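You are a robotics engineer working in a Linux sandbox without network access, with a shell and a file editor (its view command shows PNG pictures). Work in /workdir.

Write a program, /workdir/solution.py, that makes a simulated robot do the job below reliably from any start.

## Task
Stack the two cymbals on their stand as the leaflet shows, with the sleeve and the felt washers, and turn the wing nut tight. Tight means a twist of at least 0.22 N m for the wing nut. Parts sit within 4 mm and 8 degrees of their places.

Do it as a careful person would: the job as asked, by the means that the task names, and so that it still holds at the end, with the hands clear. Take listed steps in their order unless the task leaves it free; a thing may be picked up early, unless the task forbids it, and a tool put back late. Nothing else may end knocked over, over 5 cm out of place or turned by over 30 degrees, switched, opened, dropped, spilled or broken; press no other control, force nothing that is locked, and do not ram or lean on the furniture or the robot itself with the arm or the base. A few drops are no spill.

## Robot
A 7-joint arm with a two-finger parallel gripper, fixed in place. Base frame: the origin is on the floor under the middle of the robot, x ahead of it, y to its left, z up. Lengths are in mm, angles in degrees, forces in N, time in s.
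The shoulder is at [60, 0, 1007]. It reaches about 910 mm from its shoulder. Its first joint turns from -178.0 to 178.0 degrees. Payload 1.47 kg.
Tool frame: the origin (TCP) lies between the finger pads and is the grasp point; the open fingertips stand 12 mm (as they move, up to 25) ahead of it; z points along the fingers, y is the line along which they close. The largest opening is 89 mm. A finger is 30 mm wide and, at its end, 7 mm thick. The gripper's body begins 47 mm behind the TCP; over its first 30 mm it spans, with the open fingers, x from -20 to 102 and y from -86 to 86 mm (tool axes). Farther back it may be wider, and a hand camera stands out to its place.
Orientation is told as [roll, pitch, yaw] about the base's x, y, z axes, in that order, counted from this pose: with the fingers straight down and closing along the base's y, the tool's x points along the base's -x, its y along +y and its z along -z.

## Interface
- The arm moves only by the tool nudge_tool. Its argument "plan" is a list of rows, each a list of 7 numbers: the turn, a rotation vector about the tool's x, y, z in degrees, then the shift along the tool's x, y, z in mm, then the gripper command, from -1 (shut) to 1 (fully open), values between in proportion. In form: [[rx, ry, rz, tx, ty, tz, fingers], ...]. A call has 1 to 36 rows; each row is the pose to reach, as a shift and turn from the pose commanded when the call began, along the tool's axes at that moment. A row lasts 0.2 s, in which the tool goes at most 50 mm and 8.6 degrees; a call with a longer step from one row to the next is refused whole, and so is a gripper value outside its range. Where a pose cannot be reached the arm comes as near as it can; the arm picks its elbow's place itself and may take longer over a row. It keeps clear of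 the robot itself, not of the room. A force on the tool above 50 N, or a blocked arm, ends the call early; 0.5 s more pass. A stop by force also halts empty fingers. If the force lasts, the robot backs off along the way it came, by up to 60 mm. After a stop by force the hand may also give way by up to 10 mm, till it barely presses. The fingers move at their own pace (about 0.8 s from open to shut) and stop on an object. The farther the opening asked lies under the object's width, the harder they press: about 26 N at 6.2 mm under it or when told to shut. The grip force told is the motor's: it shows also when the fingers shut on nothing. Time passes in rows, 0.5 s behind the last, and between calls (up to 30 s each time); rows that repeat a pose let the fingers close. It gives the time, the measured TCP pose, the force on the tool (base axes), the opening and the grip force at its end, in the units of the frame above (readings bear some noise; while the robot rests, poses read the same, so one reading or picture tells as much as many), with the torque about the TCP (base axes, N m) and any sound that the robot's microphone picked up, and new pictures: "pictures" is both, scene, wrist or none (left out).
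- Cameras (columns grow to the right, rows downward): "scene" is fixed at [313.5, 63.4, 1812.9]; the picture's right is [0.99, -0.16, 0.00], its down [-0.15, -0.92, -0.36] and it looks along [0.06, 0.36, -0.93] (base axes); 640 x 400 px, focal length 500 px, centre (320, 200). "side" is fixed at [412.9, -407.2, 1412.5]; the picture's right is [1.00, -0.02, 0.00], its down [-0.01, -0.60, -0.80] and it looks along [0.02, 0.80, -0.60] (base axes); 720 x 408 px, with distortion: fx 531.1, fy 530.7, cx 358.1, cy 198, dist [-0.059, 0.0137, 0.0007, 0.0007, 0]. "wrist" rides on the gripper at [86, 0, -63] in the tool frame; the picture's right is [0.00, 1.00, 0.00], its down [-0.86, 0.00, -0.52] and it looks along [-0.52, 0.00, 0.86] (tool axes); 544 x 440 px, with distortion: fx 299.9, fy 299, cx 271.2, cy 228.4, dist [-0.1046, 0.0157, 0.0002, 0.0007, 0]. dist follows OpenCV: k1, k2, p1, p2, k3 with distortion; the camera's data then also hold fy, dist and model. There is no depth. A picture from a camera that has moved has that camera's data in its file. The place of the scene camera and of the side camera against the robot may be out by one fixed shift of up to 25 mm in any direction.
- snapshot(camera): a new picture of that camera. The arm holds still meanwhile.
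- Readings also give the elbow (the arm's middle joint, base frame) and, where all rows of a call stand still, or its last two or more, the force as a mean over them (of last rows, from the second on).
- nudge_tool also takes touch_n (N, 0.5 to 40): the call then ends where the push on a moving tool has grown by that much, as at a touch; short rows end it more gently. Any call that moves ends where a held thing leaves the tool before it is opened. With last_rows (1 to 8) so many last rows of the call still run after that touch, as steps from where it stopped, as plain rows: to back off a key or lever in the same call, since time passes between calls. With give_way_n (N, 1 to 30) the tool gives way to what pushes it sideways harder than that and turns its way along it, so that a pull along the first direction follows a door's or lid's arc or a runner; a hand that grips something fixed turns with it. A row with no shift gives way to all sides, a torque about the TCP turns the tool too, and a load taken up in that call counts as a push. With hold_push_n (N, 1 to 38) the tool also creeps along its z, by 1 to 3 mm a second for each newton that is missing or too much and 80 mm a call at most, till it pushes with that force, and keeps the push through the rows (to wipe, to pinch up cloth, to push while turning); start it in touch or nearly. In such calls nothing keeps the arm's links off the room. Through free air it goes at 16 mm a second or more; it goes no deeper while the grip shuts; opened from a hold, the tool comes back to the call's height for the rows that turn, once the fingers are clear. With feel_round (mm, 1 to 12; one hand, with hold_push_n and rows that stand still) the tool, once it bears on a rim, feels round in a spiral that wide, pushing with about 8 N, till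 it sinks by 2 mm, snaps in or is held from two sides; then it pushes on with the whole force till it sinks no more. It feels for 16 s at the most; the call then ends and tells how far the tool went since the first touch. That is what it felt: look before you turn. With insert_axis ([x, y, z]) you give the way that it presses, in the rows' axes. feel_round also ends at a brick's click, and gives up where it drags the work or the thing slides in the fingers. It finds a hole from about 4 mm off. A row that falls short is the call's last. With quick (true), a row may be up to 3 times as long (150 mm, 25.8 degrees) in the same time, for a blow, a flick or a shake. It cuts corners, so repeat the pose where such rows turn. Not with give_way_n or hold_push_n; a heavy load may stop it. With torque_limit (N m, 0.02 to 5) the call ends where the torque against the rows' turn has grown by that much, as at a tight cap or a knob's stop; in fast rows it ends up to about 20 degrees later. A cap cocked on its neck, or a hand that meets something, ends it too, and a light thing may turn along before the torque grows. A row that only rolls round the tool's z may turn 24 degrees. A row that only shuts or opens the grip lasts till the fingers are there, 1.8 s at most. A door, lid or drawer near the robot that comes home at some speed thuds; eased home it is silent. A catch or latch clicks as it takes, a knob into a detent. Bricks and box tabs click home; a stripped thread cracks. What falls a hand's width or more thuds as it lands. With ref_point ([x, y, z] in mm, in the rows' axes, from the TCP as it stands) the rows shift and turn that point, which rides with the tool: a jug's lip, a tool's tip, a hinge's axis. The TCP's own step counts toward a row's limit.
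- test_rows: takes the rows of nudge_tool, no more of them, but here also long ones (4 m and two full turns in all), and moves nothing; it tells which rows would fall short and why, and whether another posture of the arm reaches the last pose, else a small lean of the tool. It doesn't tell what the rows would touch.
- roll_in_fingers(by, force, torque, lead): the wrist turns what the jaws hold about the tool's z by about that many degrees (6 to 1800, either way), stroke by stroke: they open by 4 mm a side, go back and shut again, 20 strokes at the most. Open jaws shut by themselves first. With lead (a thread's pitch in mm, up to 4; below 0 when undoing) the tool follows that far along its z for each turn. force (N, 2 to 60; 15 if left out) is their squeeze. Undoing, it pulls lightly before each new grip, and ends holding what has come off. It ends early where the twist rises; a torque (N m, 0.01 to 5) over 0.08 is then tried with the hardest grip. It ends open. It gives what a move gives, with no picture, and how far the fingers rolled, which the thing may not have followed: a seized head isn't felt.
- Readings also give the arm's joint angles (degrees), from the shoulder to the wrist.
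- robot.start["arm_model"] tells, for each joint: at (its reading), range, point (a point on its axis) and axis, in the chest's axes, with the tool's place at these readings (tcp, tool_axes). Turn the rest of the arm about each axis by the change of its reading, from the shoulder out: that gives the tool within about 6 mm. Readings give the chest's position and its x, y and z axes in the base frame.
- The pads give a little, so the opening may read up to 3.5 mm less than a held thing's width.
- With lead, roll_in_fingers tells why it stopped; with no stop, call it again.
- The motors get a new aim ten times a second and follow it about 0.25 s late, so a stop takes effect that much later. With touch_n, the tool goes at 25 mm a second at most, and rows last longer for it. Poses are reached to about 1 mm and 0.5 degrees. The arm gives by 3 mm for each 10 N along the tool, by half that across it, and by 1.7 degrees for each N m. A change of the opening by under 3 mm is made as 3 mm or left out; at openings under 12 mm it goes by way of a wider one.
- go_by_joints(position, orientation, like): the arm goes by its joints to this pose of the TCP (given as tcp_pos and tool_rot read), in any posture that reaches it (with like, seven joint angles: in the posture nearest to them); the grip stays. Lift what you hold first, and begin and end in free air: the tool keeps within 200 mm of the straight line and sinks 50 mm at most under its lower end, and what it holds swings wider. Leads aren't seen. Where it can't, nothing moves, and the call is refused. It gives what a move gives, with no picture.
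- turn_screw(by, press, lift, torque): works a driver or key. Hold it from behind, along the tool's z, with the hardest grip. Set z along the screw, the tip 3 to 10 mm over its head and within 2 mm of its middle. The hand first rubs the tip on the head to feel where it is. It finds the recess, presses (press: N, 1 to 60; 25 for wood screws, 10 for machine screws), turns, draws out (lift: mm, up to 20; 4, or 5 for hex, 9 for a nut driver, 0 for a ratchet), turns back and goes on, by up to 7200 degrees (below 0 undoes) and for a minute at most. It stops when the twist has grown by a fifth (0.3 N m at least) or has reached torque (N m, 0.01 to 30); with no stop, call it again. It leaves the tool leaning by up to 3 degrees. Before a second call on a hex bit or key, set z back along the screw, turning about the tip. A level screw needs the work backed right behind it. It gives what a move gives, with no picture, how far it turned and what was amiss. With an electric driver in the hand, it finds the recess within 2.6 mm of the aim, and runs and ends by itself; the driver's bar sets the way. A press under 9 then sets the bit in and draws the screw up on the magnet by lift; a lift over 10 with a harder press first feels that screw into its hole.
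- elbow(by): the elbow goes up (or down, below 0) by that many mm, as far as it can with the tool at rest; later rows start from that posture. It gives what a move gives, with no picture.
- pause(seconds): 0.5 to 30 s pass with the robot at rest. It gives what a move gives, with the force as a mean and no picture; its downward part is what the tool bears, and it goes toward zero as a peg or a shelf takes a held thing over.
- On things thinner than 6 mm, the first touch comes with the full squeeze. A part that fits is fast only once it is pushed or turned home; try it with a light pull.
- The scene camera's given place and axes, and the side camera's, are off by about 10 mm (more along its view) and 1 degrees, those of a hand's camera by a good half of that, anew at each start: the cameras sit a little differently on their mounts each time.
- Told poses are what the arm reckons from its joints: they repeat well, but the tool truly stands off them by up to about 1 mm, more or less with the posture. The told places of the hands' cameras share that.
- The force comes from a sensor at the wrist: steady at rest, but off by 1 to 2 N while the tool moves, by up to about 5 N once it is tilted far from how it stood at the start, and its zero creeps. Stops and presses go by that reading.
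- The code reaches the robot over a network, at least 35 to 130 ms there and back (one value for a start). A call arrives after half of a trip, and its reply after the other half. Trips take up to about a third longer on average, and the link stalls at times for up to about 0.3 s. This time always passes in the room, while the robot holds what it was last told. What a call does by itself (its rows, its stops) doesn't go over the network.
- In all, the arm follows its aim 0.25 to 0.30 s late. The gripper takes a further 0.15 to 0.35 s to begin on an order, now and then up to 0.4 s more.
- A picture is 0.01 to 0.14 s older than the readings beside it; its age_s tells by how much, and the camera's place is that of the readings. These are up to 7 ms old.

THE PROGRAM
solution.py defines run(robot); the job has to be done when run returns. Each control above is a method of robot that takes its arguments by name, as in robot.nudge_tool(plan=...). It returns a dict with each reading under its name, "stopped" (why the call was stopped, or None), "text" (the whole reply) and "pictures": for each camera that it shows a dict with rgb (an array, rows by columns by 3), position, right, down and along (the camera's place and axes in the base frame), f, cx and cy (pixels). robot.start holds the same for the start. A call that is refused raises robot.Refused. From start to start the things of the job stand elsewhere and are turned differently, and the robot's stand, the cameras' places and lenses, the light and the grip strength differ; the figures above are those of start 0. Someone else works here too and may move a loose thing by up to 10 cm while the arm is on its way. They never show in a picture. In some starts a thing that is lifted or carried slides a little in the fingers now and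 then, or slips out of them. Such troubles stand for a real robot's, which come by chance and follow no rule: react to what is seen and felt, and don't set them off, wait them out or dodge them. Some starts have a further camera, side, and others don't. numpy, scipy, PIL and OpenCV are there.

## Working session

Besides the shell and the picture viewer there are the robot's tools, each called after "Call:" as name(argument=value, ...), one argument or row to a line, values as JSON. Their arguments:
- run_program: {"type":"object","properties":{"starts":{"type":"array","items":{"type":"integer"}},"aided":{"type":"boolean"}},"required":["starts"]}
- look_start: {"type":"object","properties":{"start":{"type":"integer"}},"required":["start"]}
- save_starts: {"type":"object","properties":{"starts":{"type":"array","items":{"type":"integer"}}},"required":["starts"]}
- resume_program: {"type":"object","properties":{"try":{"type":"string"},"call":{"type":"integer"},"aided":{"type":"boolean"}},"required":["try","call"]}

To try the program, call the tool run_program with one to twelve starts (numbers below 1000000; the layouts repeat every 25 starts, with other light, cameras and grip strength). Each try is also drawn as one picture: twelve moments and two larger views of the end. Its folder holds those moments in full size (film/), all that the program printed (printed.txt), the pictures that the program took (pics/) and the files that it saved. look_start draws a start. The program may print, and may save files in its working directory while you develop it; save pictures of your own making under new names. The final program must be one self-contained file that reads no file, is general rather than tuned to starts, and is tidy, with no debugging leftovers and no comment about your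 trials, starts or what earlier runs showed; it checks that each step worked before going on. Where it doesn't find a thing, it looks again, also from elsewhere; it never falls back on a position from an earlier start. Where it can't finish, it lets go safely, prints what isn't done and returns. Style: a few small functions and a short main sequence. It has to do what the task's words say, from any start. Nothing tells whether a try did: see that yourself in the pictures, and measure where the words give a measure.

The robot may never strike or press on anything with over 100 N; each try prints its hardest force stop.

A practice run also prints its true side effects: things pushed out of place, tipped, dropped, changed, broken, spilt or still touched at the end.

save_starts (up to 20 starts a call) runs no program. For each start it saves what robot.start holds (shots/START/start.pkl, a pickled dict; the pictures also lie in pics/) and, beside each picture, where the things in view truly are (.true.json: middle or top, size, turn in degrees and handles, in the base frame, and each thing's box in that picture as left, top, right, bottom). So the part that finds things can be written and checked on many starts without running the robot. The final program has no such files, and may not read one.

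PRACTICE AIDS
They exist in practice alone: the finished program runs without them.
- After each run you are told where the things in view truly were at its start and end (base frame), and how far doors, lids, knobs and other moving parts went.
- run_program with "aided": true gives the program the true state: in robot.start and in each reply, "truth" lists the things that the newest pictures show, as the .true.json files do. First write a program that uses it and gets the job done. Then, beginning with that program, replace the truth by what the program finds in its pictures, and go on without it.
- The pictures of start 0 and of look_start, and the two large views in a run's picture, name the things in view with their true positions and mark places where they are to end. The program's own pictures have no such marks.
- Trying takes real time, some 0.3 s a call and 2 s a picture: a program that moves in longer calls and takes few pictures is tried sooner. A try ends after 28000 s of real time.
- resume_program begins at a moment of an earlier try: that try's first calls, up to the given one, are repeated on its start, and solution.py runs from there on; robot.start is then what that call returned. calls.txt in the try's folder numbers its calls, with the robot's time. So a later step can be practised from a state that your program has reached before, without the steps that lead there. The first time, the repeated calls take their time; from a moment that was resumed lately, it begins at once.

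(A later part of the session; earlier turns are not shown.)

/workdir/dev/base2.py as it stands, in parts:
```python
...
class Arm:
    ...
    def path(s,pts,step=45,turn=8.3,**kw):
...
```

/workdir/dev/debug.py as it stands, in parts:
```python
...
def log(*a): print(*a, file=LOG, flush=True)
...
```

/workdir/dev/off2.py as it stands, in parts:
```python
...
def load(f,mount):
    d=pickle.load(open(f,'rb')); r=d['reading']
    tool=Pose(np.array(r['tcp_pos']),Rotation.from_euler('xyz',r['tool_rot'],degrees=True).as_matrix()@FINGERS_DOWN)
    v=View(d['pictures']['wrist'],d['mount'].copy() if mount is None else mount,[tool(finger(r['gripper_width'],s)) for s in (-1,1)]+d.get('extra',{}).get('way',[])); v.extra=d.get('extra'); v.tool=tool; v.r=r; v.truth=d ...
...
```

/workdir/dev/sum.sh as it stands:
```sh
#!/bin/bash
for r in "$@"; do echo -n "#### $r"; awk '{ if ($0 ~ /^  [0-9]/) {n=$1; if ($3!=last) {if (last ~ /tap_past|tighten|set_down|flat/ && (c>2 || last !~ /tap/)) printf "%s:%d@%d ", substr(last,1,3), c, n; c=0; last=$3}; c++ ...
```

Call:
run_program(
  starts=[106,118,101,113,122,131,143,124],
  aided=true,
)

```text
start 106: the program ran to its end; ended at 1220 s after 598 calls; force stops 0; side effects: none; picture: runs/025_start106/film.png
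truly, at the start (base frame, mm): cymbal stand middle [530.0, 418.0, 823.0], turned -33.0 degrees; cymbal sleeve middle [623.0, 162.0, 771.0], turned 20.0 degrees; red felt washer middle [271.0, 446.0, 746.0], turned 27.0 degrees; large cymbal middle [294.0, 672.0, 800.0], turned -43.0 degrees; black felt washer middle [158.0, 570.0, 755.0], turned 113.0 degrees; small cymbal middle [739.0, 235.0, 801.0], turned -41.0 degrees; black felt washer middle [400.0, 575.0, 746.0], turned 112.0 degrees; wing nut middle [651.0, 329.0, 750.0], turned -136.0 degrees; felt board middle [263.0, 639.0, 779.0], turned -43.0 degrees
truly, at the end (base frame, mm): cymbal stand middle [530.0, 418.0, 823.0], turned -33.0 degrees; cymbal sleeve middle [531.0, 418.0, 867.0], turned 48.0 degrees; red felt washer middle [531.0, 419.0, 861.0], turned -24.0 degrees; large cymbal middle [532.0, 418.0, 857.0], turned -52.0 degrees; black felt washer middle [532.0, 418.0, 874.0], turned 68.0 degrees; small cymbal middle [532.0, 418.0, 872.0], turned 4.0 degrees; black felt washer middle [532.0, 418.0, 888.0], turned 48.0 degrees; wing nut middle [530.0, 418.0, 905.0], turned 165.0 degrees; cymbal board middle [703.0, 193.0, 779.0], turned -41.0 degrees; cymbal leaflet middle [721.0, 689.0, 873.0], turned -34.0 degrees; felt board middle [245.0, 600.0, 779.0], turned -48.0 degrees
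wing nut: the fingers did not get the wing nut
wing nut: the fingers did not get the wing nut
wing nut: the fingers did not get the wing nut
wing nut: the fingers did not get the wing nut
wing nut: the fingers did not get the wing nut
wing nut: the fingers did not get the wing nut
wing nut: the arm did not arrive (stopped in row 18: the held thing left the tool; the commanded pose is now the measured one)
wing nut: the wing nut was not where it was expected
wing nut: the arm did not arrive (stopped in row 2: the held thing left the tool; the commanded pose is now the measured one)

start 118: the program ran to its end; ended at 862 s after 467 calls; force stops 0; side effects: none; picture: runs/025_start118/film.png
truly, at the start (base frame, mm): cymbal stand middle [557.0, 294.0, 823.0], turned -19.0 degrees; cymbal sleeve middle [732.0, -90.0, 771.0], turned 111.0 degrees; red felt washer middle [334.0, 359.0, 755.0], turned -173.0 degrees; large cymbal middle [385.0, 541.0, 800.0], turned -45.0 degrees; black felt washer middle [148.0, 524.0, 746.0], turned -148.0 degrees; small cymbal middle [822.0, 111.0, 801.0], turned -47.0 degrees; black felt washer middle [506.0, 474.0, 746.0], turned -133.0 degrees; wing nut middle [866.0, -29.0, 749.0], turned -121.0 degrees; felt board middle [353.0, 509.0, 779.0], turned -45.0 degrees
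truly, at the end (base frame, mm): cymbal stand middle [557.0, 294.0, 823.0], turned -19.0 degrees; cymbal sleeve middle [557.0, 294.0, 867.0], turned 143.0 degrees; red felt washer middle [557.0, 294.0, 861.0], turned 159.0 degrees; large cymbal middle [557.0, 294.0, 858.0], turned -73.0 degrees; black felt washer middle [557.0, 294.0, 889.0], turned -170.0 degrees; small cymbal middle [557.0, 294.0, 873.0], turned -7.0 degrees; black felt washer middle [557.0, 294.0, 875.0], turned -74.0 degrees; wing nut middle [866.0, -29.0, 749.0], turned -121.0 degrees; cymbal board middle [782.0, 74.0, 779.0], turned -47.0 degrees; blue synth plug middle [1008.0, 81.0, 747.0], turned -45.0 degrees; blue synth plug middle [1026.0, 64.0, 747.0], turned -45.0 degrees; green synth plug middle [1041.0, 49.0, 747.0], turned -45.0 degrees; green synth plug middle [1058.0, 31.0, 747.0], turned -45.0 degrees; white synth plug middle [1073.0, 16.0, 747.0], turned -45.0 degrees; white synth plug middle [1091.0, -1.0, 747.0], turned -45.0 degrees; blue synth lead middle [1099.0, 155.0, 742.0]
second black felt: the arm did not arrive (stopped in row 7: the held thing left the tool; the commanded pose is now the measured one)
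second black felt: the second black felt was not where it was expected
second black felt: the fingers did not get the second black felt
wing nut: the fingers did not get the wing nut
wing nut: the fingers did not get the wing nut
wing nut: the fingers did not get the wing nut
wing nut: the fingers did not get the wing nut
wing nut: the fingers did not get the wing nut
wing nut: the fingers did not get the wing nut
wing nut: the fingers did not get the wing nut
wing nut: the fingers did not get the wing nut
wing nut: the fingers did not get the wing nut
wing nut: the fingers did not get the wing nut
wing nut: the fingers did not get the wing nut
wing nut: the fingers did not get the wing nut
wing nut: the fingers did not get the wing nut
wing nut: the fingers did not get the wing nut
wing nut: the fingers did not get the wing nut
wing nut: the fingers did not get the wing nut
Not done: wing nut

start 101: the program ran to its end; ended at 823 s after 415 calls; force stops 0; side effects: none; picture: runs/025_start101/film.png
truly, at the start (base frame, mm): cymbal stand middle [457.0, 346.0, 823.0], turned -32.0 degrees; cymbal sleeve middle [537.0, 15.0, 762.0], turned 131.0 degrees; red felt washer middle [251.0, 457.0, 754.0], turned -137.0 degrees; large cymbal middle [247.0, 609.0, 800.0], turned -44.0 degrees; black felt washer middle [173.0, 395.0, 753.0], turned -164.0 degrees; small cymbal middle [709.0, 190.0, 801.0], turned -49.0 degrees; black felt washer middle [28.0, 616.0, 746.0], turned -6.0 degrees; wing nut middle [771.0, 92.0, 756.0], turned 128.0 degrees; felt board middle [216.0, 577.0, 779.0], turned -44.0 degrees
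truly, at the end (base frame, mm): cymbal stand middle [457.0, 347.0, 823.0], turned -32.0 degrees; cymbal sleeve middle [457.0, 346.0, 867.0], turned 174.0 degrees; red felt washer middle [458.0, 346.0, 861.0], turned 134.0 degrees; large cymbal middle [458.0, 347.0, 857.0], turned -46.0 degrees; black felt washer middle [458.0, 347.0, 874.0], turned -153.0 degrees; small cymbal middle [458.0, 346.0, 872.0], turned 5.0 degrees; black felt washer middle [458.0, 347.0, 888.0], turned -56.0 degrees; wing nut middle [457.0, 347.0, 905.0], turned 22.0 degrees; cymbal board middle [667.0, 154.0, 779.0], turned -49.0 degrees; cymbal leaflet middle [671.0, 630.0, 873.0], turned -40.0 degrees; felt board middle [216.0, 577.0, 779.0], turned -44.0 degrees

start 113: the program ran to its end; ended at 831 s after 389 calls; force stops 0; side effects: none; picture: runs/025_start113/film.png
truly, at the start (base frame, mm): cymbal stand middle [590.0, 407.0, 823.0], turned -43.0 degrees; cymbal sleeve middle [626.0, 242.0, 762.0], turned 1.0 degrees; red felt washer middle [301.0, 469.0, 755.0], turned 82.0 degrees; large cymbal middle [372.0, 676.0, 800.0], turned -44.0 degrees; black felt washer middle [227.0, 696.0, 751.0], turned 2.0 degrees; small cymbal middle [843.0, 250.0, 801.0], turned -43.0 degrees; black felt washer middle [428.0, 530.0, 746.0], turned -102.0 degrees; wing nut middle [713.0, 67.0, 755.0], turned 91.0 degrees
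truly, at the end (base frame, mm): cymbal stand middle [590.0, 407.0, 823.0], turned -44.0 degrees; cymbal sleeve middle [589.0, 407.0, 867.0], turned 12.0 degrees; red felt washer middle [589.0, 408.0, 861.0], turned 54.0 degrees; large cymbal middle [590.0, 407.0, 857.0], turned -56.0 degrees; black felt washer middle [589.0, 407.0, 874.0], turned -68.0 degrees; small cymbal middle [589.0, 406.0, 872.0], turned -9.0 degrees; black felt washer middle [590.0, 407.0, 888.0], turned -101.0 degrees; wing nut middle [590.0, 407.0, 905.0], turned -117.0 degrees; cymbal board middle [806.0, 210.0, 779.0], turned -43.0 degrees; cymbal leaflet middle [799.0, 671.0, 873.0], turned -51.0 degrees; felt board middle [341.0, 644.0, 779.0], turned -44.0 degrees

start 122: the program ran to its end; ended at 868 s after 438 calls; force stops 0; side effects: none; picture: runs/025_start122/film.png
truly, at the start (base frame, mm): cymbal stand middle [578.0, 304.0, 823.0], turned -37.0 degrees; cymbal sleeve middle [689.0, 105.0, 771.0], turned -4.0 degrees; red felt washer middle [270.0, 426.0, 755.0], turned -45.0 degrees; large cymbal middle [385.0, 541.0, 800.0], turned -45.0 degrees; black felt washer middle [352.0, 317.0, 746.0], turned 70.0 degrees; small cymbal middle [820.0, 111.0, 801.0], turned -59.0 degrees; black felt washer middle [384.0, 380.0, 752.0], turned 158.0 degrees; wing nut middle [743.0, -71.0, 753.0], turned 171.0 degrees; cymbal board middle [772.0, 84.0, 779.0], turned -59.0 degrees
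truly, at the end (base frame, mm): cymbal stand middle [516.0, 308.0, 823.0], turned -38.0 degrees; cymbal sleeve middle [516.0, 308.0, 867.0], turned 15.0 degrees; red felt washer middle [517.0, 308.0, 861.0], turned -74.0 degrees; large cymbal middle [517.0, 308.0, 857.0], turned -55.0 degrees; black felt washer middle [516.0, 308.0, 888.0], turned -1.0 degrees; small cymbal middle [516.0, 308.0, 872.0], turned -5.0 degrees; black felt washer middle [516.0, 308.0, 874.0], turned -165.0 degrees; wing nut middle [516.0, 308.0, 905.0], turned -10.0 degrees; felt board middle [353.0, 509.0, 779.0], turned -45.0 degrees; cymbal board middle [772.0, 84.0, 779.0], turned -59.0 degrees; cymbal leaflet middle [832.0, 566.0, 873.0], turned -34.0 degrees

start 131: the program ran to its end; ended at 837 s after 450 calls; force stops 0; side effects: none; picture: runs/025_start131/film.png
truly, at the start (base frame, mm): cymbal stand middle [530.0, 417.0, 823.0], turned -33.0 degrees; cymbal sleeve middle [623.0, 162.0, 771.0], turned 20.0 degrees; red felt washer middle [272.0, 445.0, 746.0], turned 27.0 degrees; large cymbal middle [294.0, 672.0, 800.0], turned -43.0 degrees; black felt washer middle [158.0, 570.0, 755.0], turned 113.0 degrees; small cymbal middle [739.0, 235.0, 801.0], turned -41.0 degrees; black felt washer middle [400.0, 574.0, 746.0], turned 112.0 degrees; wing nut middle [652.0, 328.0, 750.0], turned -136.0 degrees; felt board middle [263.0, 639.0, 779.0], turned -43.0 degrees
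truly, at the end (base frame, mm): cymbal stand middle [530.0, 417.0, 823.0], turned -33.0 degrees; cymbal sleeve middle [530.0, 418.0, 867.0], turned 68.0 degrees; red felt washer middle [528.0, 418.0, 861.0], turned -22.0 degrees; large cymbal middle [529.0, 418.0, 858.0], turned -45.0 degrees; black felt washer middle [529.0, 419.0, 875.0], turned 43.0 degrees; small cymbal middle [529.0, 418.0, 873.0], turned 6.0 degrees; black felt washer middle [529.0, 419.0, 889.0], turned 52.0 degrees; wing nut middle [652.0, 328.0, 750.0], turned -136.0 degrees; cymbal board middle [703.0, 193.0, 779.0], turned -41.0 degrees; blue synth plug middle [937.0, 222.0, 747.0], turned -45.0 degrees; cymbal leaflet middle [721.0, 688.0, 873.0], turned -34.0 degrees; blue synth plug middle [955.0, 205.0, 747.0], turned -45.0 degrees; green synth plug middle [970.0, 190.0, 747.0], turned -45.0 degrees
wing nut: the fingers did not get the wing nut
wing nut: the fingers did not get the wing nut
wing nut: the fingers did not get the wing nut
wing nut: the fingers did not get the wing nut
wing nut: the fingers did not get the wing nut
wing nut: the fingers did not get the wing nut
wing nut: the fingers did not get the wing nut
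wing nut: the fingers did not get the wing nut
wing nut: the fingers did not get the wing nut
wing nut: the fingers did not get the wing nut
wing nut: the fingers did not get the wing nut
wing nut: the fingers did not get the wing nut
wing nut: the fingers did not get the wing nut
wing nut: the fingers did not get the wing nut
wing nut: the fingers did not get the wing nut
wing nut: the fingers did not get the wing nut
Not done: wing nut

start 143: the program ran to its end; ended at 730 s after 382 calls; force stops 0; side effects: none; picture: runs/025_start143/film.png
truly, at the start (base frame, mm): cymbal stand middle [557.0, 294.0, 823.0], turned -19.0 degrees; cymbal sleeve middle [732.0, -90.0, 771.0], turned 111.0 degrees; red felt washer middle [334.0, 359.0, 755.0], turned -173.0 degrees; large cymbal middle [385.0, 541.0, 800.0], turned -45.0 degrees; black felt washer middle [148.0, 524.0, 746.0], turned -148.0 degrees; small cymbal middle [822.0, 111.0, 801.0], turned -47.0 degrees; black felt washer middle [506.0, 474.0, 746.0], turned -133.0 degrees; wing nut middle [866.0, -29.0, 749.0], turned -121.0 degrees
truly, at the end (base frame, mm): cymbal stand middle [557.0, 294.0, 823.0], turned -19.0 degrees; cymbal sleeve middle [557.0, 294.0, 867.0], turned 151.0 degrees; red felt washer middle [558.0, 293.0, 861.0], turned 163.0 degrees; large cymbal middle [557.0, 293.0, 858.0], turned -74.0 degrees; black felt washer middle [557.0, 294.0, 889.0], turned 166.0 degrees; small cymbal middle [557.0, 293.0, 873.0], turned -10.0 degrees; black felt washer middle [557.0, 293.0, 875.0], turned -74.0 degrees; wing nut middle [866.0, -29.0, 749.0], turned -121.0 degrees; cymbal board middle [782.0, 74.0, 779.0], turned -47.0 degrees; blue synth plug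 middle [1008.0, 81.0, 747.0], turned -45.0 degrees; blue synth plug middle [1026.0, 64.0, 747.0], turned -45.0 degrees; green synth plug middle [1041.0, 49.0, 747.0], turned -45.0 degrees; green synth plug middle [1058.0, 31.0, 747.0], turned -45.0 degrees; white synth plug middle [1073.0, 16.0, 747.0], turned -45.0 degrees; white synth plug middle [1091.0, -1.0, 747.0], turned -45.0 degrees; blue synth lead middle [1099.0, 155.0, 742.0]
wing nut: the fingers did not get the wing nut
wing nut: the fingers did not get the wing nut
wing nut: the fingers did not get the wing nut
wing nut: the fingers did not get the wing nut
wing nut: the fingers did not get the wing nut
wing nut: the fingers did not get the wing nut
wing nut: the fingers did not get the wing nut
wing nut: the fingers did not get the wing nut
wing nut: the fingers did not get the wing nut
wing nut: the fingers did not get the wing nut
wing nut: the fingers did not get the wing nut
wing nut: the fingers did not get the wing nut
wing nut: the fingers did not get the wing nut
wing nut: the fingers did not get the wing nut
wing nut: the fingers did not get the wing nut
wing nut: the fingers did not get the wing nut
Not done: wing nut

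start 124: the program ran to its end; ended at 943 s after 491 calls; force stops 0; side effects: none; picture: runs/025_start124/film.png
truly, at the start (base frame, mm): cymbal stand middle [625.0, 302.0, 823.0], turned -24.0 degrees; cymbal sleeve middle [827.0, 297.0, 762.0], turned -58.0 degrees; red felt washer middle [360.0, 335.0, 746.0], turned 45.0 degrees; large cymbal middle [448.0, 571.0, 800.0], turned -48.0 degrees; black felt washer middle [271.0, 559.0, 754.0], turned 48.0 degrees; small cymbal middle [866.0, 145.0, 801.0], turned -45.0 degrees; black felt washer middle [336.0, 634.0, 751.0], turned 125.0 degrees; wing nut middle [752.0, 171.0, 761.0], turned 90.0 degrees
truly, at the end (base frame, mm): cymbal stand middle [585.0, 352.0, 823.0], turned -21.0 degrees; cymbal sleeve middle [585.0, 352.0, 867.0], turned 4.0 degrees; red felt washer middle [585.0, 352.0, 861.0], turned 34.0 degrees; large cymbal middle [586.0, 352.0, 857.0], turned -56.0 degrees; black felt washer middle [585.0, 352.0, 874.0], turned -43.0 degrees; small cymbal middle [586.0, 352.0, 872.0], turned -7.0 degrees; black felt washer middle [586.0, 352.0, 887.0], turned 59.0 degrees; wing nut middle [585.0, 352.0, 905.0], turned 89.0 degrees; felt board middle [414.0, 541.0, 779.0], turned -48.0 degrees; cymbal leaflet middle [868.0, 566.0, 873.0], turned -42.0 degrees; cymbal board middle [827.0, 107.0, 779.0], turned -45.0 degrees
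```

```bash
cd /workdir; dev/sum.sh 025_start{106,131,124,122} | cut -c1-420; cat > dev/L.sh <<'E'
#!/bin/bash
awk -v a=$2 -v b=$3 '{ if ($0 ~ /^  [0-9]/) n=$1; if (n>=a && n<=b) print }' /workdir/runs/$1/log.txt | sed -e 's/  */ /g' -e 's/ M[-0-9.]*//' -e 's/ J\[[^]]*\]//' | grep -v "look_from\|^SETBACK in put_on\|^follow False" | cut -c1-${4:-170}; echo
E
chmod +x dev/L.sh; grep -n "== wing" runs/025_start131/log.txt | head -3; awk '/== wing/{c++} c>=1 && c<=2' runs/025_start131/log.txt | grep -v look_from | sed -e 's/  */ /g' | cut -c1-170 | head -30; awk '/== wing/{c++} c>=1 && c<=2' runs/025_start143/log.txt | grep -v look_from | sed -e 's/  */ /g' | cut -c1-170 | head
```

```text
#### 025_start106
sleeve: r.80 [-1.2 0.3 21.7] r.60 
red: r.88 [-0.5 -0. 21.4] r.72 
large: r.81 [ 0.2 3.3 96.7] r.74 
first: r.82 [-3.9 0.2 22.2] r.74 
small: r.79 [ 0.8 1.8 71.6] r.59 
second: r.79 [ 0.3 -0.1 21.5] r.69 
wing: r.41 !!the fingers did not get the wing nut@259 r.41 !!the fingers did not get the wing nut@271 r.41 !!the fingers did not get the wing nut@283 r.40 !!the fingers did not get the wing nut@295 r.39 !!the fingers did not get the wing nut@307 r.40 !!the fingers did not get the wing nut@319 r.38 !!SLIPOUT@336 set:1@337 r.18 !!NOTTHERE@343 r.42 set:4@373 r.45 set:4@389 r.42 set:4@405 r.46 set:4@421 r.40 set:4@439 r.
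#### 025_start131
sleeve: r.81 [-0.2 0.3 20.9] r.62 
red: r.88 [-0.5 0.2 22.8] r.72 
large: r.81 [ 0.1 3.9 96.6] r.72 
first: r.82 [-1.1 0.1 21.6] r.75 
small: r.79 [ 1.4 1.5 72.5] r.62 
second: r.80 [-0.4 0.6 23. ] r.69 
wing: r.42 !!the fingers did not get the wing nut@265 r.40 !!the fingers did not get the wing nut@277 r.42 !!the fingers did not get the wing nut@289 r.44 !!the fingers did not get the wing nut@301 r.44 !!the fingers did not get the wing nut@313 r.42 !!the fingers did not get the wing nut@325 r.44 !!the fingers did not get the wing nut@337 r.43 !!the fingers did not get the wing nut@349 r.41 !!the fingers did not get
#### 025_start124
sleeve: r.72 set:4@79 r.79 [-0.8 0.4 21.4] r.61 
red: r.89 [-0.4 0.1 21.1] r.72 
large: r.81 [-0.7 3.3 97.1] r.74 
first: r.82 [ 1. -0.3 20.4] r.74 
small: r.80 [ 3.3 0.9 76.6] tap:12@244 tap:8@261 r.61 
second: r.81 set:4@288 r.81 [-0.3 0.3 20.7] r.70 
wing: r.56 set:4@342 r.53 [-0.5 -0.3 16.6] tap:10@368 r.56 tig:104@483 r.46 
#### 025_start122
sleeve: r.80 [-0.3 0.6 21.2] r.59 
red: r.87 [-1.2 0.4 22. ] r.73 
large: r.79 [ 1. 3.4 97.7] r.72 
first: r.72 set:4@180 r.78 [-0. 0.2 21.1] r.72 
small: r.78 [ 2.1 1.3 72.9] r.59 
second: r.77 [-0.2 0.1 20.2] r.67 
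wing: r.46 set:4@308 r.43 [ 1.1 -0.1 17.6] tap:4@328 r.51 tig:93@430 r.50 
249:== wing nut
262:== wing nut
275:== wing nut
== wing nut
recognise 0.42 [659.9 321.2 752. ] tilt 88.4
located wing nut [659.9 321.2 752. ] err [-0. 1.5 2.3] tilt 88.4/90
 262 473s pick_small [647.3 320.6 839.5] tw[ 3 6 -15] F[0.5, -0.1, -0.8] M0.0 w31.5/0.1 J[ 0 4 54 -19] | [652.0, 328.0, 750.0] t90 hand [-1.2 0.9 89.9]
 263 474s pick_small [650.8 323.6 794.7] tw[ 2 6 -15] F[0.8, -0.6, 0.0] M0.02 w31.5/0.0 J[ 0 4 50 -18] | [652.0, 328.0, 750.0] t90 hand [-0.7 -1. 44.9]
 264 476s pick_small [652.1 325.6 781.9] tw[ 3 6 -15] F[1.5, -1.4, 0.4] M0.02 w31.5/0.1 J[ 0 4 48 -19] TOUCH | [652.0, 328.0, 750.0] t90 hand [-1.9 -0.7 31.9]
 265 477s pick_small [647. 320.2 839.5] tw[ 2 6 -15] F[0.5, -0.2, -0.8] M0.0 w31.5/0.1 J[ 0 4 53 -18] | [652.0, 328.0, 750.0] t90 hand [-0.9 -0.1 90. ]
SETBACK in put_on the fingers did not get the wing nut
 266 479s persist [646.8 320.8 870.1] tw[ 2 6 -15] F[0.3, -0.2, -1.0] M-0.01 w31.5/0.0 J[ 0 3 57 -18] | [652.0, 328.0, 750.0] t90 hand [ -4.5 1.1 120.3]
 267 480s persist [646.8 320.8 869.8] tw[ 2 6 -15] F[0.4, -0.3, -0.9] M-0.01 w31.5/0.0 J[ 0 3 57 -18] | [652.0, 328.0, 750.0] t90 hand [ -4.3 1.1 120. ]
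== wing nut
recognise 0.40 [659.5 321.1 751.3] tilt 89.3
located wing nut [659.5 321.1 751.3] err [-0.4 1.4 1.5] tilt 89.3/90
 274 496s pick_small [646.6 320.7 837.9] tw[ 1 6 -15] F[0.5, -0.1, -0.7] M0.0 w31.2/0.0 J[ -4 6 52 -19] | [652.0, 328.0, 750.0] t90 hand [-1.1 -0.7 88.4]
 275 498s pick_small [649.5 324.2 795.1] tw[ 2 6 -15] F[0.6, -0.4, 0.7] M-0.02 w31.2/0.1 J[ -3 6 48 -19] | [652.0, 328.0, 750.0] t90 hand [-0.8 -0.4 45.3]
 276 500s pick_small [651.3 324.7 780.9] tw[ 2 6 -15] F[1.8, -1.6, 0.8] M0.02 w30.9/0.1 J[ -3 6 47 -19] TOUCH | [652.0, 328.0, 750.0] t90 hand [-0.7 -1.4 31. ]
 277 501s pick_small [644.7 322.7 838.4] tw[ 1 6 -15] F[0.5, -0.2, -0.8] M0.0 w31.2/0.1 J[ -3 5 52 -18] | [652.0, 328.0, 750.0] t90 hand [-1. 1.5 88.8]
SETBACK in put_on the fingers did not get the wing nut
 278 503s persist [644.6 322.2 868.5] tw[ 1 6 -15] F[0.4, -0.1, -0.8] M-0.01 w31.2/0.2 J[ -3 5 56 -18] | [652.0, 328.0, 750.0] t90 hand [ -3.9 1.3 118.8]
 279 504s persist [644.6 322.3 868.4] tw[ 1 6 -15] F[0.4, -0.2, -0.8] M-0.01 w31.2/0.0 J[ -3 5 56 -18] | [652.0, 328.0, 750.0] t90 hand [ -4. 1.4 118.7]
== wing nut
recognise 0.49 [857.4 -23.7 757.4] tilt 129.6
located wing nut [857.4 -23.7 757.4] err [-1. 0.7 1.1] tilt 129.6/129
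SETBACK in put_on the fingers did not get the wing nut
 256 470s persist [814. -9.3 905.3] tw[ 9 13 70] F[-0.2, 0.4, -0.1] M-0.01 w89.0/0.1 J[-14 12 60 65] 
 257 471s persist [813.9 -9.2 905.1] tw[ 9 13 70] F[-0.2, 0.3, 0.0] M-0.01 w89.0/0.0 J[-14 12 60 65] 
== wing nut
recognise 0.48 [857.4 -23.8 758.1] tilt 129.8
located wing nut [857.4 -23.8 758.1] err [-1. 0.6 1.7] tilt 129.8/129
SETBACK in put_on the fingers did not get the wing nut
```

View /workdir/runs/025_start106/film.png

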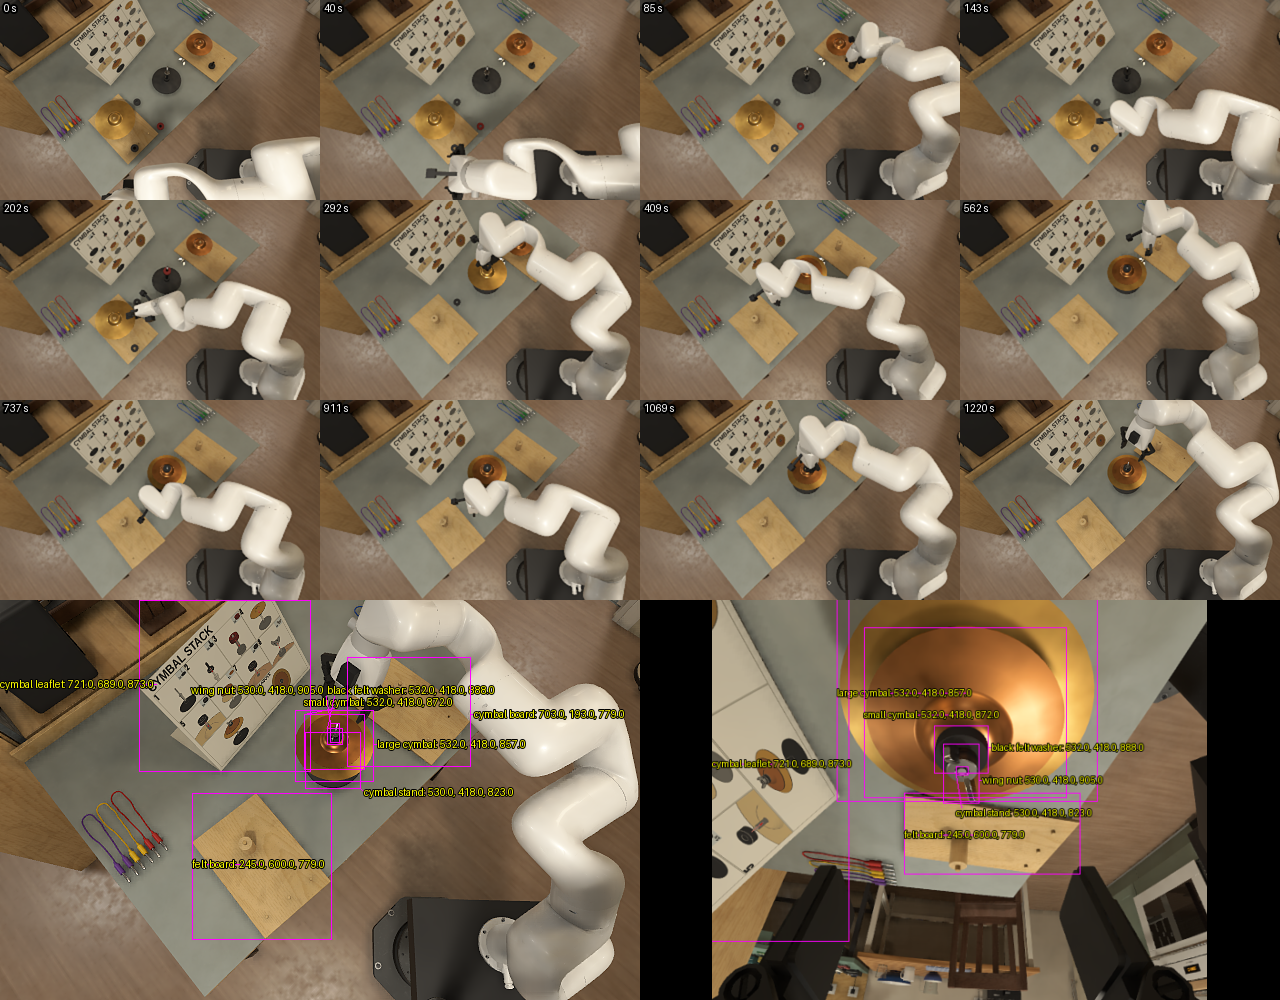

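```bash
cd /workdir; python3 - <<'E'
import pickle,glob,os
last=None
for f in sorted(glob.glob('runs/025_start106/*.pkl')):
    d=pickle.load(open(f,'rb')); t=[(t['centre'],t.get('turn') or t.get('yaw')) for t in d.get('truth') or [] if t['name']=='felt board']
    if t and t!=last: print(os.path.basename(f),t); last=t
E
dev/L.sh 025_start106 96 120 150;  dev/L.sh 025_start106 326 470 150 | grep -v "persist\|==" | head -90
```

```text
004_find_stand.pkl [([263.0, 639.0, 779.0], -43.0)]
374_locate.pkl [([245.0, 600.0, 779.0], -48.0)]
recognise 0.72 [530.7 419. 855.1] tilt 0.9
located red felt [530.6 418.9 855. ] err [0.6 0.9 0. ] tilt 0.0/0
== large cymbal
recognise 0.81 [293.6 672.4 809.8] tilt 0.9
located large cymbal [294.2 672.9 809.7] err [0.2 0.9 0.7] tilt 0.0/0
 108 198s pick_cymbal [319.5 542.4 825.1] tw[53 26 49] F[0.0, 0.3, -0.2] w33.6/0.1 | [294.0, 672.0, 800.0] t0 hand [ -0.3 -51.1 124.4]
 109 202s pick_cymbal [311.5 583.9 798.4] tw[52 27 51] F[0.0, -0.1, -0.3] w33.6/0.1 | [294.0, 672.0, 800.0] t0 hand [ -0.4 -50.5 74.3]
 110 205s pick_cymbal [312.1 577. 828. ] tw[75 40 46] F[0.0, 0.0, -1.0] w14.0/0.0 | [294.0, 670.0, 805.0] t17 hand [-1. 9.8 97. ]
 111 206s pick_cymbal [312.5 576.7 821.9] tw[75 39 45] F[0.2, -0.3, -0.3] w2.4/18.8 | [295.0, 670.0, 805.0] t16 hand [ 0.7 3.2 96.4]
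 112 208s pick_cymbal [312.5 576.7 822.4] tw[75 39 45] F[-0.2, -0.2, -0.3] w2.4/19.0 | [295.0, 670.0, 805.0] t16 hand [ 0.9 3.7 96.4]
 113 209s pick_cymbal [312.1 576.7 847.9] tw[75 39 45] F[0.0, 0.0, -2.8] w2.4/19.1 | [294.0, 671.0, 831.0] t16 hand [ 0.3 3.4 97.4]
 114 213s hover_over_rod [526.1 320.5 925.7] tw[90 31 29] F[0.1, 0.2, -2.4] w2.4/18.5 | [532.0, 417.0, 929.0] t4 hand [ 0.2 3.3 96.7]
 116 215s tap_past [525.1 321. 900.2] tw[90 31 29] F[-0.2, 0.0, -2.3] w2.4/18.5 | [531.0, 418.0, 904.0] t4 hand [ 0.1 3. 97.2]
 117 217s tap_past [525. 321. 887.2] tw[90 31 29] F[-0.2, 0.0, -2.6] w2.4/19.1 | [531.0, 418.0, 891.0] t4 hand [ 0.2 3. 97.2]
 118 218s centred [525. 321. 887.4] tw[90 31 29] F[-0.2, 0.1, -2.6] w2.4/19.4 | [531.0, 418.0, 891.0] t4 hand [ 0.2 3.2 97.2]
 119 219s centred [527. 320.9 886.6] tw[90 31 29] F[-1.4, -0.6, -3.3] w2.4/19.3 TOUCH | [533.0, 418.0, 890.0] t4 hand [ 0.7 3.2 97.3]
 120 221s centred [525.5 320.3 886.4] tw[90 31 29] F[0.0, -0.2, -2.5] w2.4/19.1 | [532.0, 417.0, 890.0] t4 hand [ 0.6 3.3 96.9]

recognise 0.38 [660.4 321.5 751. ] tilt 88.0
located wing nut [660.4 321.5 751. ] err [1.3 0.7 1.4] tilt 88.0/90
 328 619s pick_small [ 626.8 304.3 1009.4] tw[ 0 0 70] F[0.4, 0.0, -1.0] w88.4/0.0 
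 329 621s untwist [ 478.7 234.1 1060.1] tw[0 0 0] F[0.4, 0.1, -0.7] w88.4/0.0 
 330 625s pick_small [644.2 326.2 837.5] tw[ 6 2 75] F[0.5, -0.1, -0.7] w60.4/0.1 | [651.0, 329.0, 750.0] t90 hand [ 6.3 1.6 87.6]
 331 626s pick_small [646.7 330.9 794.3] tw[ 6 2 75] F[0.4, -0.1, -0.7] w60.4/0.0 | [651.0, 329.0, 750.0] t90 hand [ 5.6 2.5 44.1]
 332 629s pick_small [647.3 331.9 767.9] tw[ 6 2 75] F[0.3, 0.2, -0.6] w60.4/0.0 | [651.0, 329.0, 750.0] t90 hand [ 5.4 1.1 17.7]
 333 631s pick_small [647.3 331.9 768.1] tw[ 6 2 75] F[0.6, 0.3, -0.4] w48.4/22.3 | [652.0, 329.0, 750.0] t90 hand [ 6.1 0.4 17.9]
 334 634s pick_small [646.2 329.3 792.7] tw[ 6 2 75] F[0.6, 0.2, -1.3] w48.4/21.9 | [651.0, 327.0, 775.0] t90 hand [ 5.7 -0.1 17.6]
 335 635s pick_small [644.3 325.9 837.6] tw[ 6 2 75] F[0.2, 0.1, -1.2] w48.0/20.5 | [649.0, 323.0, 820.0] t87 hand [ 5.9 0.3 17.5]
 336 640s set_down [330.9 385.2 936.2] tw[-10 -1 5] F[0.4, 0.7, -0.8] w40.0/0.1 stopped in row 18: the held thing left the tool; the commanded pose is
SETBACK in set_down the arm did not arrive (stopped in row 18: the held thing left the tool; the commanded pose is now the measured one)
recognise 0.18 [641.2 300. 760.9] tilt 94.6
SETBACK in locate the wing nut was not where it was expected
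survey wing nu[262. 515. 741.]
recognise 0.42 [253.9 507.1 759.5] tilt 89.1
located wing nut [253.9 507.1 759.5] err [0.5 1.2 0.7] tilt 89.1/90
 363 695s pick_small [245.2 511.2 846.5] tw[ 0 -3 -15] F[0.3, -0.1, -0.7] w31.6/0.0 | [242.0, 507.0, 759.0] t90 hand [-0.5 -1.7 87.6]
 364 696s pick_small [245. 510.4 802.4] tw[ 1 -3 -15] F[0.5, 0.1, -0.7] w31.6/0.0 | [242.0, 507.0, 759.0] t90 hand [-1.7 -2. 43.6]
 365 699s pick_small [245.2 508.6 777.1] tw[ 1 -3 -15] F[0.3, 0.1, -0.7] w31.6/0.1 | [242.0, 507.0, 759.0] t90 hand [-1.1 -2.8 18.2]
 366 700s pick_small [244.1 508.7 777.2] tw[ 1 -3 -15] F[-1.8, 0.2, -0.6] w21.2/22.3 | [243.0, 507.0, 759.0] t90 hand [-1. -0.7 18.3]
 367 703s pick_small [245.7 510.1 802. ] tw[ 1 -3 -15] F[0.4, 0.6, -3.3] w21.2/21.2 | [244.0, 509.0, 784.0] t90 hand [-0.4 -1.3 18.1]
 368 704s pick_small [245.4 511.1 847. ] tw[ 1 -3 -14] F[-0.3, -1.5, -2.7] w20.8/21.9 | [244.0, 510.0, 829.0] t89 hand [-0.4 -1. 18.1]
 369 709s set_down [350.5 472.9 797.4] tw[-14 -17 -81] F[0.2, 0.3, -1.1] w20.0/21.8 | [354.0, 467.0, 778.0] t93 hand [ 0.6 -2.3 20.4]
 370 712s set_down [351.5 473.6 769.6] tw[-14 -17 -81] F[0.2, -0.2, -1.2] w20.0/22.0 TOUCH | [355.0, 468.0, 751.0] t92 hand [ 0.5 -2. 19.6]
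 371 714s set_down [351.6 473.6 769.7] tw[-14 -17 -81] F[0.5, -0.1, -0.7] w34.0/0.1 | [355.0, 468.0, 750.0] t90 hand [ 1. -2.1 20.6]
 372 715s set_down [333.1 489.2 835.9] tw[-14 -17 -79] F[0.2, 0.0, -0.4] w34.0/0.0 | [355.0, 468.0, 750.0] t90 hand [ 0.5 -2.1 91.1]
recognise 0.45 [363.1 477.3 749.9] tilt 88.1
located wing nut [363.1 477.3 749.9] err [0.6 0.6 0.2] tilt 88.1/90
 379 732s pick_small [352.1 477.3 836.6] tw[ -2 -6 -81] F[0.3, 0.0, -0.6] w31.6/0.0 | [355.0, 468.0, 750.0] t90 hand [ 0.3 -2.5 87.1]
 380 733s pick_small [354.1 473.6 792.9] tw[ -3 -6 -82] F[0.4, 0.2, -0.7] w31.6/0.0 | [355.0, 468.0, 750.0] t90 hand [ 0.2 -2.1 43.2]
 381 736s pick_small [355. 472. 768.3] tw[ -3 -6 -82] F[0.5, 0.1, -0.8] w31.6/0.1 | [355.0, 468.0, 750.0] t90 hand [-0.8 -2.5 18.5]
 382 737s pick_small [355.1 472. 768.5] tw[ -3 -6 -82] F[0.4, 0.2, -0.5] w20.4/21.5 | [356.0, 469.0, 750.0] t90 hand [-0.8 -1.2 18.7]
 383 740s pick_small [354.5 473.9 793.6] tw[ -3 -6 -82] F[0.1, 0.0, -1.3] w20.4/22.0 | [355.0, 470.0, 775.0] t89 hand [-1.1 -2.1 18.9]
 384 741s pick_small [351.7 477.8 837.3] tw[ -2 -6 -81] F[0.1, 0.0, -1.1] w20.4/21.8 | [353.0, 474.0, 819.0] t89 hand [-1.6 -1.5 18.6]
 385 745s set_down [357.1 467.8 799.9] tw[ 7 8 -82] F[0.4, 0.1, -1.4] w20.4/22.0 | [354.0, 468.0, 781.0] t91 hand [-0.8 -1.9 19. ]
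 386 748s set_down [357.2 467.7 769.1] tw[ 7 8 -82] F[0.6, 0.3, -0.5] w20.4/22.4 TOUCH | [354.0, 468.0, 750.0] t91 hand [-0.7 -1.9 19.3]
 387 749s set_down [357.2 467.7 769. ] tw[ 7 8 -82] F[0.3, 0.1, -0.6] w34.4/0.0 | [352.0, 470.0, 750.0] t90 hand [ 2.1 -1.7 19.7]
 388 751s set_down [367.3 459.2 838.1] tw[ 7 8 -84] F[0.4, 0.0, -0.6] w34.4/0.0 | [352.0, 470.0, 750.0] t90 hand [ 3.1 -1.5 90. ]
recognise 0.42 [360.6 479.6 750.5] tilt 88.4
located wing nut [360.6 479.6 750.5] err [0.6 1.4 0.8] tilt 88.4/90
 395 767s pick_small [348. 482. 837.6] tw[ -3 -7 -77] F[0.2, 0.2, -0.8] w31.2/0.2 | [352.0, 470.0, 750.0] t90 hand [-0.7 -3.3 88.4]
 396 768s pick_small [350.2 476.3 793.1] tw[ -3 -7 -77] F[0.3, 0.2, -0.8] w31.2/0.0 | [352.0, 470.0, 750.0] t90 hand [-0.4 -2.1 43.5]
 397 771s pick_small [352.8 475.1 768.9] tw[ -3 -7 -78] F[0.2, 0.2, -0.6] w31.2/0.1 | [352.0, 470.0, 750.0] t90 hand [-0.6 -3.7 19.2]
 398 773s pick_small [352.8 475.1 769. ] tw[ -4 -7 -78] F[0.5, 0.3, -0.6] w20.0/22.0 | [353.0, 471.0, 750.0] t90 hand [-0.6 -2.3 19.3]
 399 775s pick_small [351.4 477.2 793.8] tw[ -3 -7 -78] F[0.1, 0.2, -1.5] w20.0/21.9 | [352.0, 473.0, 775.0] t90 hand [-1. -2.1 19.1]
 400 776s pick_small [347.4 481.6 838.8] tw[ -3 -7 -77] F[0.1, 0.0, -1.2] w20.0/21.7 | [348.0, 478.0, 820.0] t90 hand [-0.6 -1.6 19.1]
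 401 781s set_down [357.9 467.2 798.8] tw[ 7 9 -83] F[0.0, 0.0, -1.3] w20.0/21.6 | [355.0, 468.0, 780.0] t91 hand [-0.6 -1.4 19. ]
 402 784s set_down [357.8 468.4 769.7] tw[ 7 8 -83] F[0.2, -0.1, -0.4] w20.0/22.0 TOUCH | [355.0, 469.0, 751.0] t91 hand [-0.7 -1.3 18.9]
 403 785s set_down [357.8 468.4 769.7] tw[ 7 8 -83] F[0.2, 0.1, -0.6] w34.4/0.1 | [352.0, 471.0, 750.0] t90 hand [ 2.6 -1.7 20.5]
 404 786s set_down [366.9 459.7 839. ] tw[ 7 8 -84] F[0.1, 0.0, -0.9] w34.4/0.0 | [352.0, 471.0, 750.0] t90 hand [ 3.1 -0.8 90.9]
recognise 0.46 [360.4 481. 750.5] tilt 90.1
located wing nut [360.4 481. 750.5] err [0.8 1.4 0.5] tilt 90.1/90
 411 803s pick_small [356.3 471.6 838. ] tw[ 1 1 -81] F[0.2, 0.2, -0.7] w31.2/0.1 | [352.0, 471.0, 750.0] t90 hand [ 0.7 -3.3 88. ]
 412 804s pick_small [354. 472.5 792.1] tw[ 1 1 -80] F[0.4, 0.3, -0.4] w31.2/0.0 | [352.0, 471.0, 750.0] t90 hand [-0.5 -2.5 42.1]
 413 807s pick_small [354.1 473.5 768.3] tw[ 1 1 -80] F[0.4, 0.2, -0.6] w31.2/0.0 | [352.0, 471.0, 750.0] t90 hand [-0.6 -3.3 18.3]
 414 808s pick_small [354.1 473.5 768.4] tw[ 1 1 -80] F[0.3, 0.2, -0.5] w20.4/21.8 | [353.0, 472.0, 750.0] t90 hand [-0.6 -1.9 18.4]
 415 811s pick_small [354.4 473.2 793.2] tw[ 1 1 -80] F[0.3, -0.1, -1.2] w20.4/21.5 | [354.0, 472.0, 775.0] t90 hand [-1. -1.2 18.2]
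 416 812s pick_small [355.1 472.1 838.2] tw[ 1 1 -80] F[0.3, 0.3, -1.2] w20.4/22.6 | [354.0, 471.0, 820.0] t90 hand [-0.4 -1.6 18.2]
 417 816s set_down [360.4 465.8 797.9] tw[ 14 17 -82] F[0.2, 0.0, -0.8] w20.4/21.9 | [355.0, 468.0, 780.0] t90 hand [-0.9 -1.9 18.7]
 418 819s set_down [359.7 465.4 768.7] tw[ 14 17 -82] F[-0.6, 0.1, 0.6] w20.4/21.9 TOUCH | [355.0, 468.0, 751.0] t90 hand [-1.1 -1.2 18.4]
 419 820s set_down [359.7 465.4 769. ] tw[ 14 16 -82] F[-0.8, 0.2, 0.6] w34.8/0.0 | [357.0, 466.0, 750.0] t90 hand [-4.1 -1.4 18.7]
 420 822s set_down [378.8 449.6 834.6] tw[ 15 16 -84] F[-0.1, 0.2, -0.8] w34.8/0.1 | [357.0, 466.0, 750.0] t90 hand [-3. -1.7 88.8]
recognise 0.40 [365.1 476.2 750.9] tilt 91.1
located wing nut [365.1 476.2 750.9] err [0.9 1.2 0.6] tilt 91.1/90
 427 834s pick_small [ 361.5 476.3 1010. ] tw[ 0 0 55] F[0.1, 0.0, -0.6] w88.8/0.1 
 428 836s untwist [ 325.4 400. 1060. ] tw[0 0 0] F[0.3, 0.3, -0.6] w88.8/0.0 
 429 840s pick_small [365.8 460.7 838.1] tw[ 4 6 -85] F[0.6, 0.3, -0.5] w31.2/0.1 | [357.0, 466.0, 750.0] t90 hand [-0.2 -3.1 88.6]
 430 841s pick_small [362.3 464.2 793.1] tw[ 4 6 -85] F[0.3, 0.0, -0.6] w31.2/0.0 | [357.0, 466.0, 750.0] t90 hand [ 0.2 -2.6 43.4]
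 431 844s pick_small [360.3 466.7 769.6] tw[ 4 6 -84] F[0.1, 0.3, -0.7] w31.2/0.1 | [357.0, 466.0, 750.0] t90 hand [-0.1 -3. 19.7]
 432 845s pick_small [360.3 466.7 769.7] tw[ 4 7 -84] F[0.2, 0.5, -0.4] w20.0/21.6 | [358.0, 467.0, 750.0] t90 hand [-0.4 -1.7 19.8]
 433 848s pick_small [362.5 464.3 793.4] tw[ 4 7 -85] F[0.4, 0.3, -1.2] w19.6/22.2 | [360.0, 465.0, 774.0] t90 hand [ 0. -1.5 19.5]
 434 849s pick_small [366.1 461.4 838.5] tw[ 4 6 -85] F[0.4, 0.1, -1.2] w19.6/22.3 | [363.0, 462.0, 819.0] t90 hand [ 0.5 -1.8 19.7]
 435 853s set_down [352. 470.4 799.8] tw[ -7 -8 -82] F[0.1, 0.3, -1.0] w19.6/21.7 | [354.0, 467.0, 781.0] t89 hand [-0.5 -1.4 19.1]
 436 856s set_down [353.3 471.5 769.8] tw[ -7 -8 -82] F[0.1, 0.3, -0.4] w19.6/22.2 TOUCH | [355.0, 468.0, 751.0] t89 hand [-0.3 -1.7 19.1]
 437 857s set_down [353.3 471.5 769.8] tw[ -7 -8 -82] F[-0.1, 0.1, -0.7] w33.2/0.1 | [358.0, 466.0, 750.0] t90 hand [-3.7 -1.4 20.7]
 438 859s set_down [344. 478.7 839.4] tw[ -7 -8 -81] F[0.5, -0.1, -0.9] w33.2/0.1 | [358.0, 466.0, 750.0] t90 hand [-3.4 -1.3 91.3]
recognise 0.40 [366. 476.2 751.2] tilt 91.2
located wing nut [366. 476.2 751.2] err [0.9 1.1 1. ] tilt 91.2/90
 445 875s pick_small [366. 461.1 838.3] tw[ 3 6 -86] F[0.3, 0.2, -0.8] w32.0/0.0 | [358.0, 466.0, 750.0] t90 hand [ 0.4 -3.4 88.7]
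 446 876s pick_small [363.2 465.2 793.8] tw[ 4 6 -86] F[-0.1, -0.1, -0.9] w32.0/0.1 | [358.0, 466.0, 750.0] t90 hand [-0.1 -3.4 44. ]
 447 879s pick_small [360.9 466.9 769.3] tw[ 3 6 -85] F[0.4, 0.1, -0.6] w32.0/0.0 | [358.0, 466.0, 750.0] t90 hand [-0.2 -3. 19.3]
 448 881s pick_small [360.9 466.9 769.4] tw[ 3 6 -85] F[0.5, 0.5, -0.4] w20.0/21.6 | [359.0, 467.0, 750.0] t90 hand [-0.4 -1.6 19.4]
 449 883s pick_small [363.2 464.8 793.8] tw[ 3 6 -85] F[0.2, 0.1, -1.1] w20.0/21.9 | [361.0, 465.0, 774.0] t90 hand [-0.2 -1.7 19.9]
 450 884s pick_small [365.6 460.7 838.8] tw[ 3 5 -86] F[0.1, -0.2, -0.8] w0.0/18.1 stopped in row 2: the held thing left the tool; the commanded pose 
recognise 0.55 [359.8 476. 740.6] tilt 1.1
located wing nut [360. 475.9 740.5] err [1. 0.9 0. ] tilt 0.0/0
 459 903s pick_small [359.9 475.5 838.7] tw[ 0 0 -32] F[-0.1, 0.0, -0.9] w29.6/0.0 | [359.0, 475.0, 752.0] t0 hand [-0.5 -0.8 86.7]
 460 904s pick_small [360.2 475.5 792.4] tw[ 0 0 -32] F[0.0, -0.2, -0.7] w29.6/0.1 | [359.0, 475.0, 752.0] t0 hand [-0.4 -1.1 40.4]
 461 907s pick_small [360.4 477. 768.5] tw[ 0 0 -32] F[0.4, 0.1, -0.5] w29.6/0.1 | [359.0, 475.0, 752.0] t0 hand [-2. -1.4 16.5]
```

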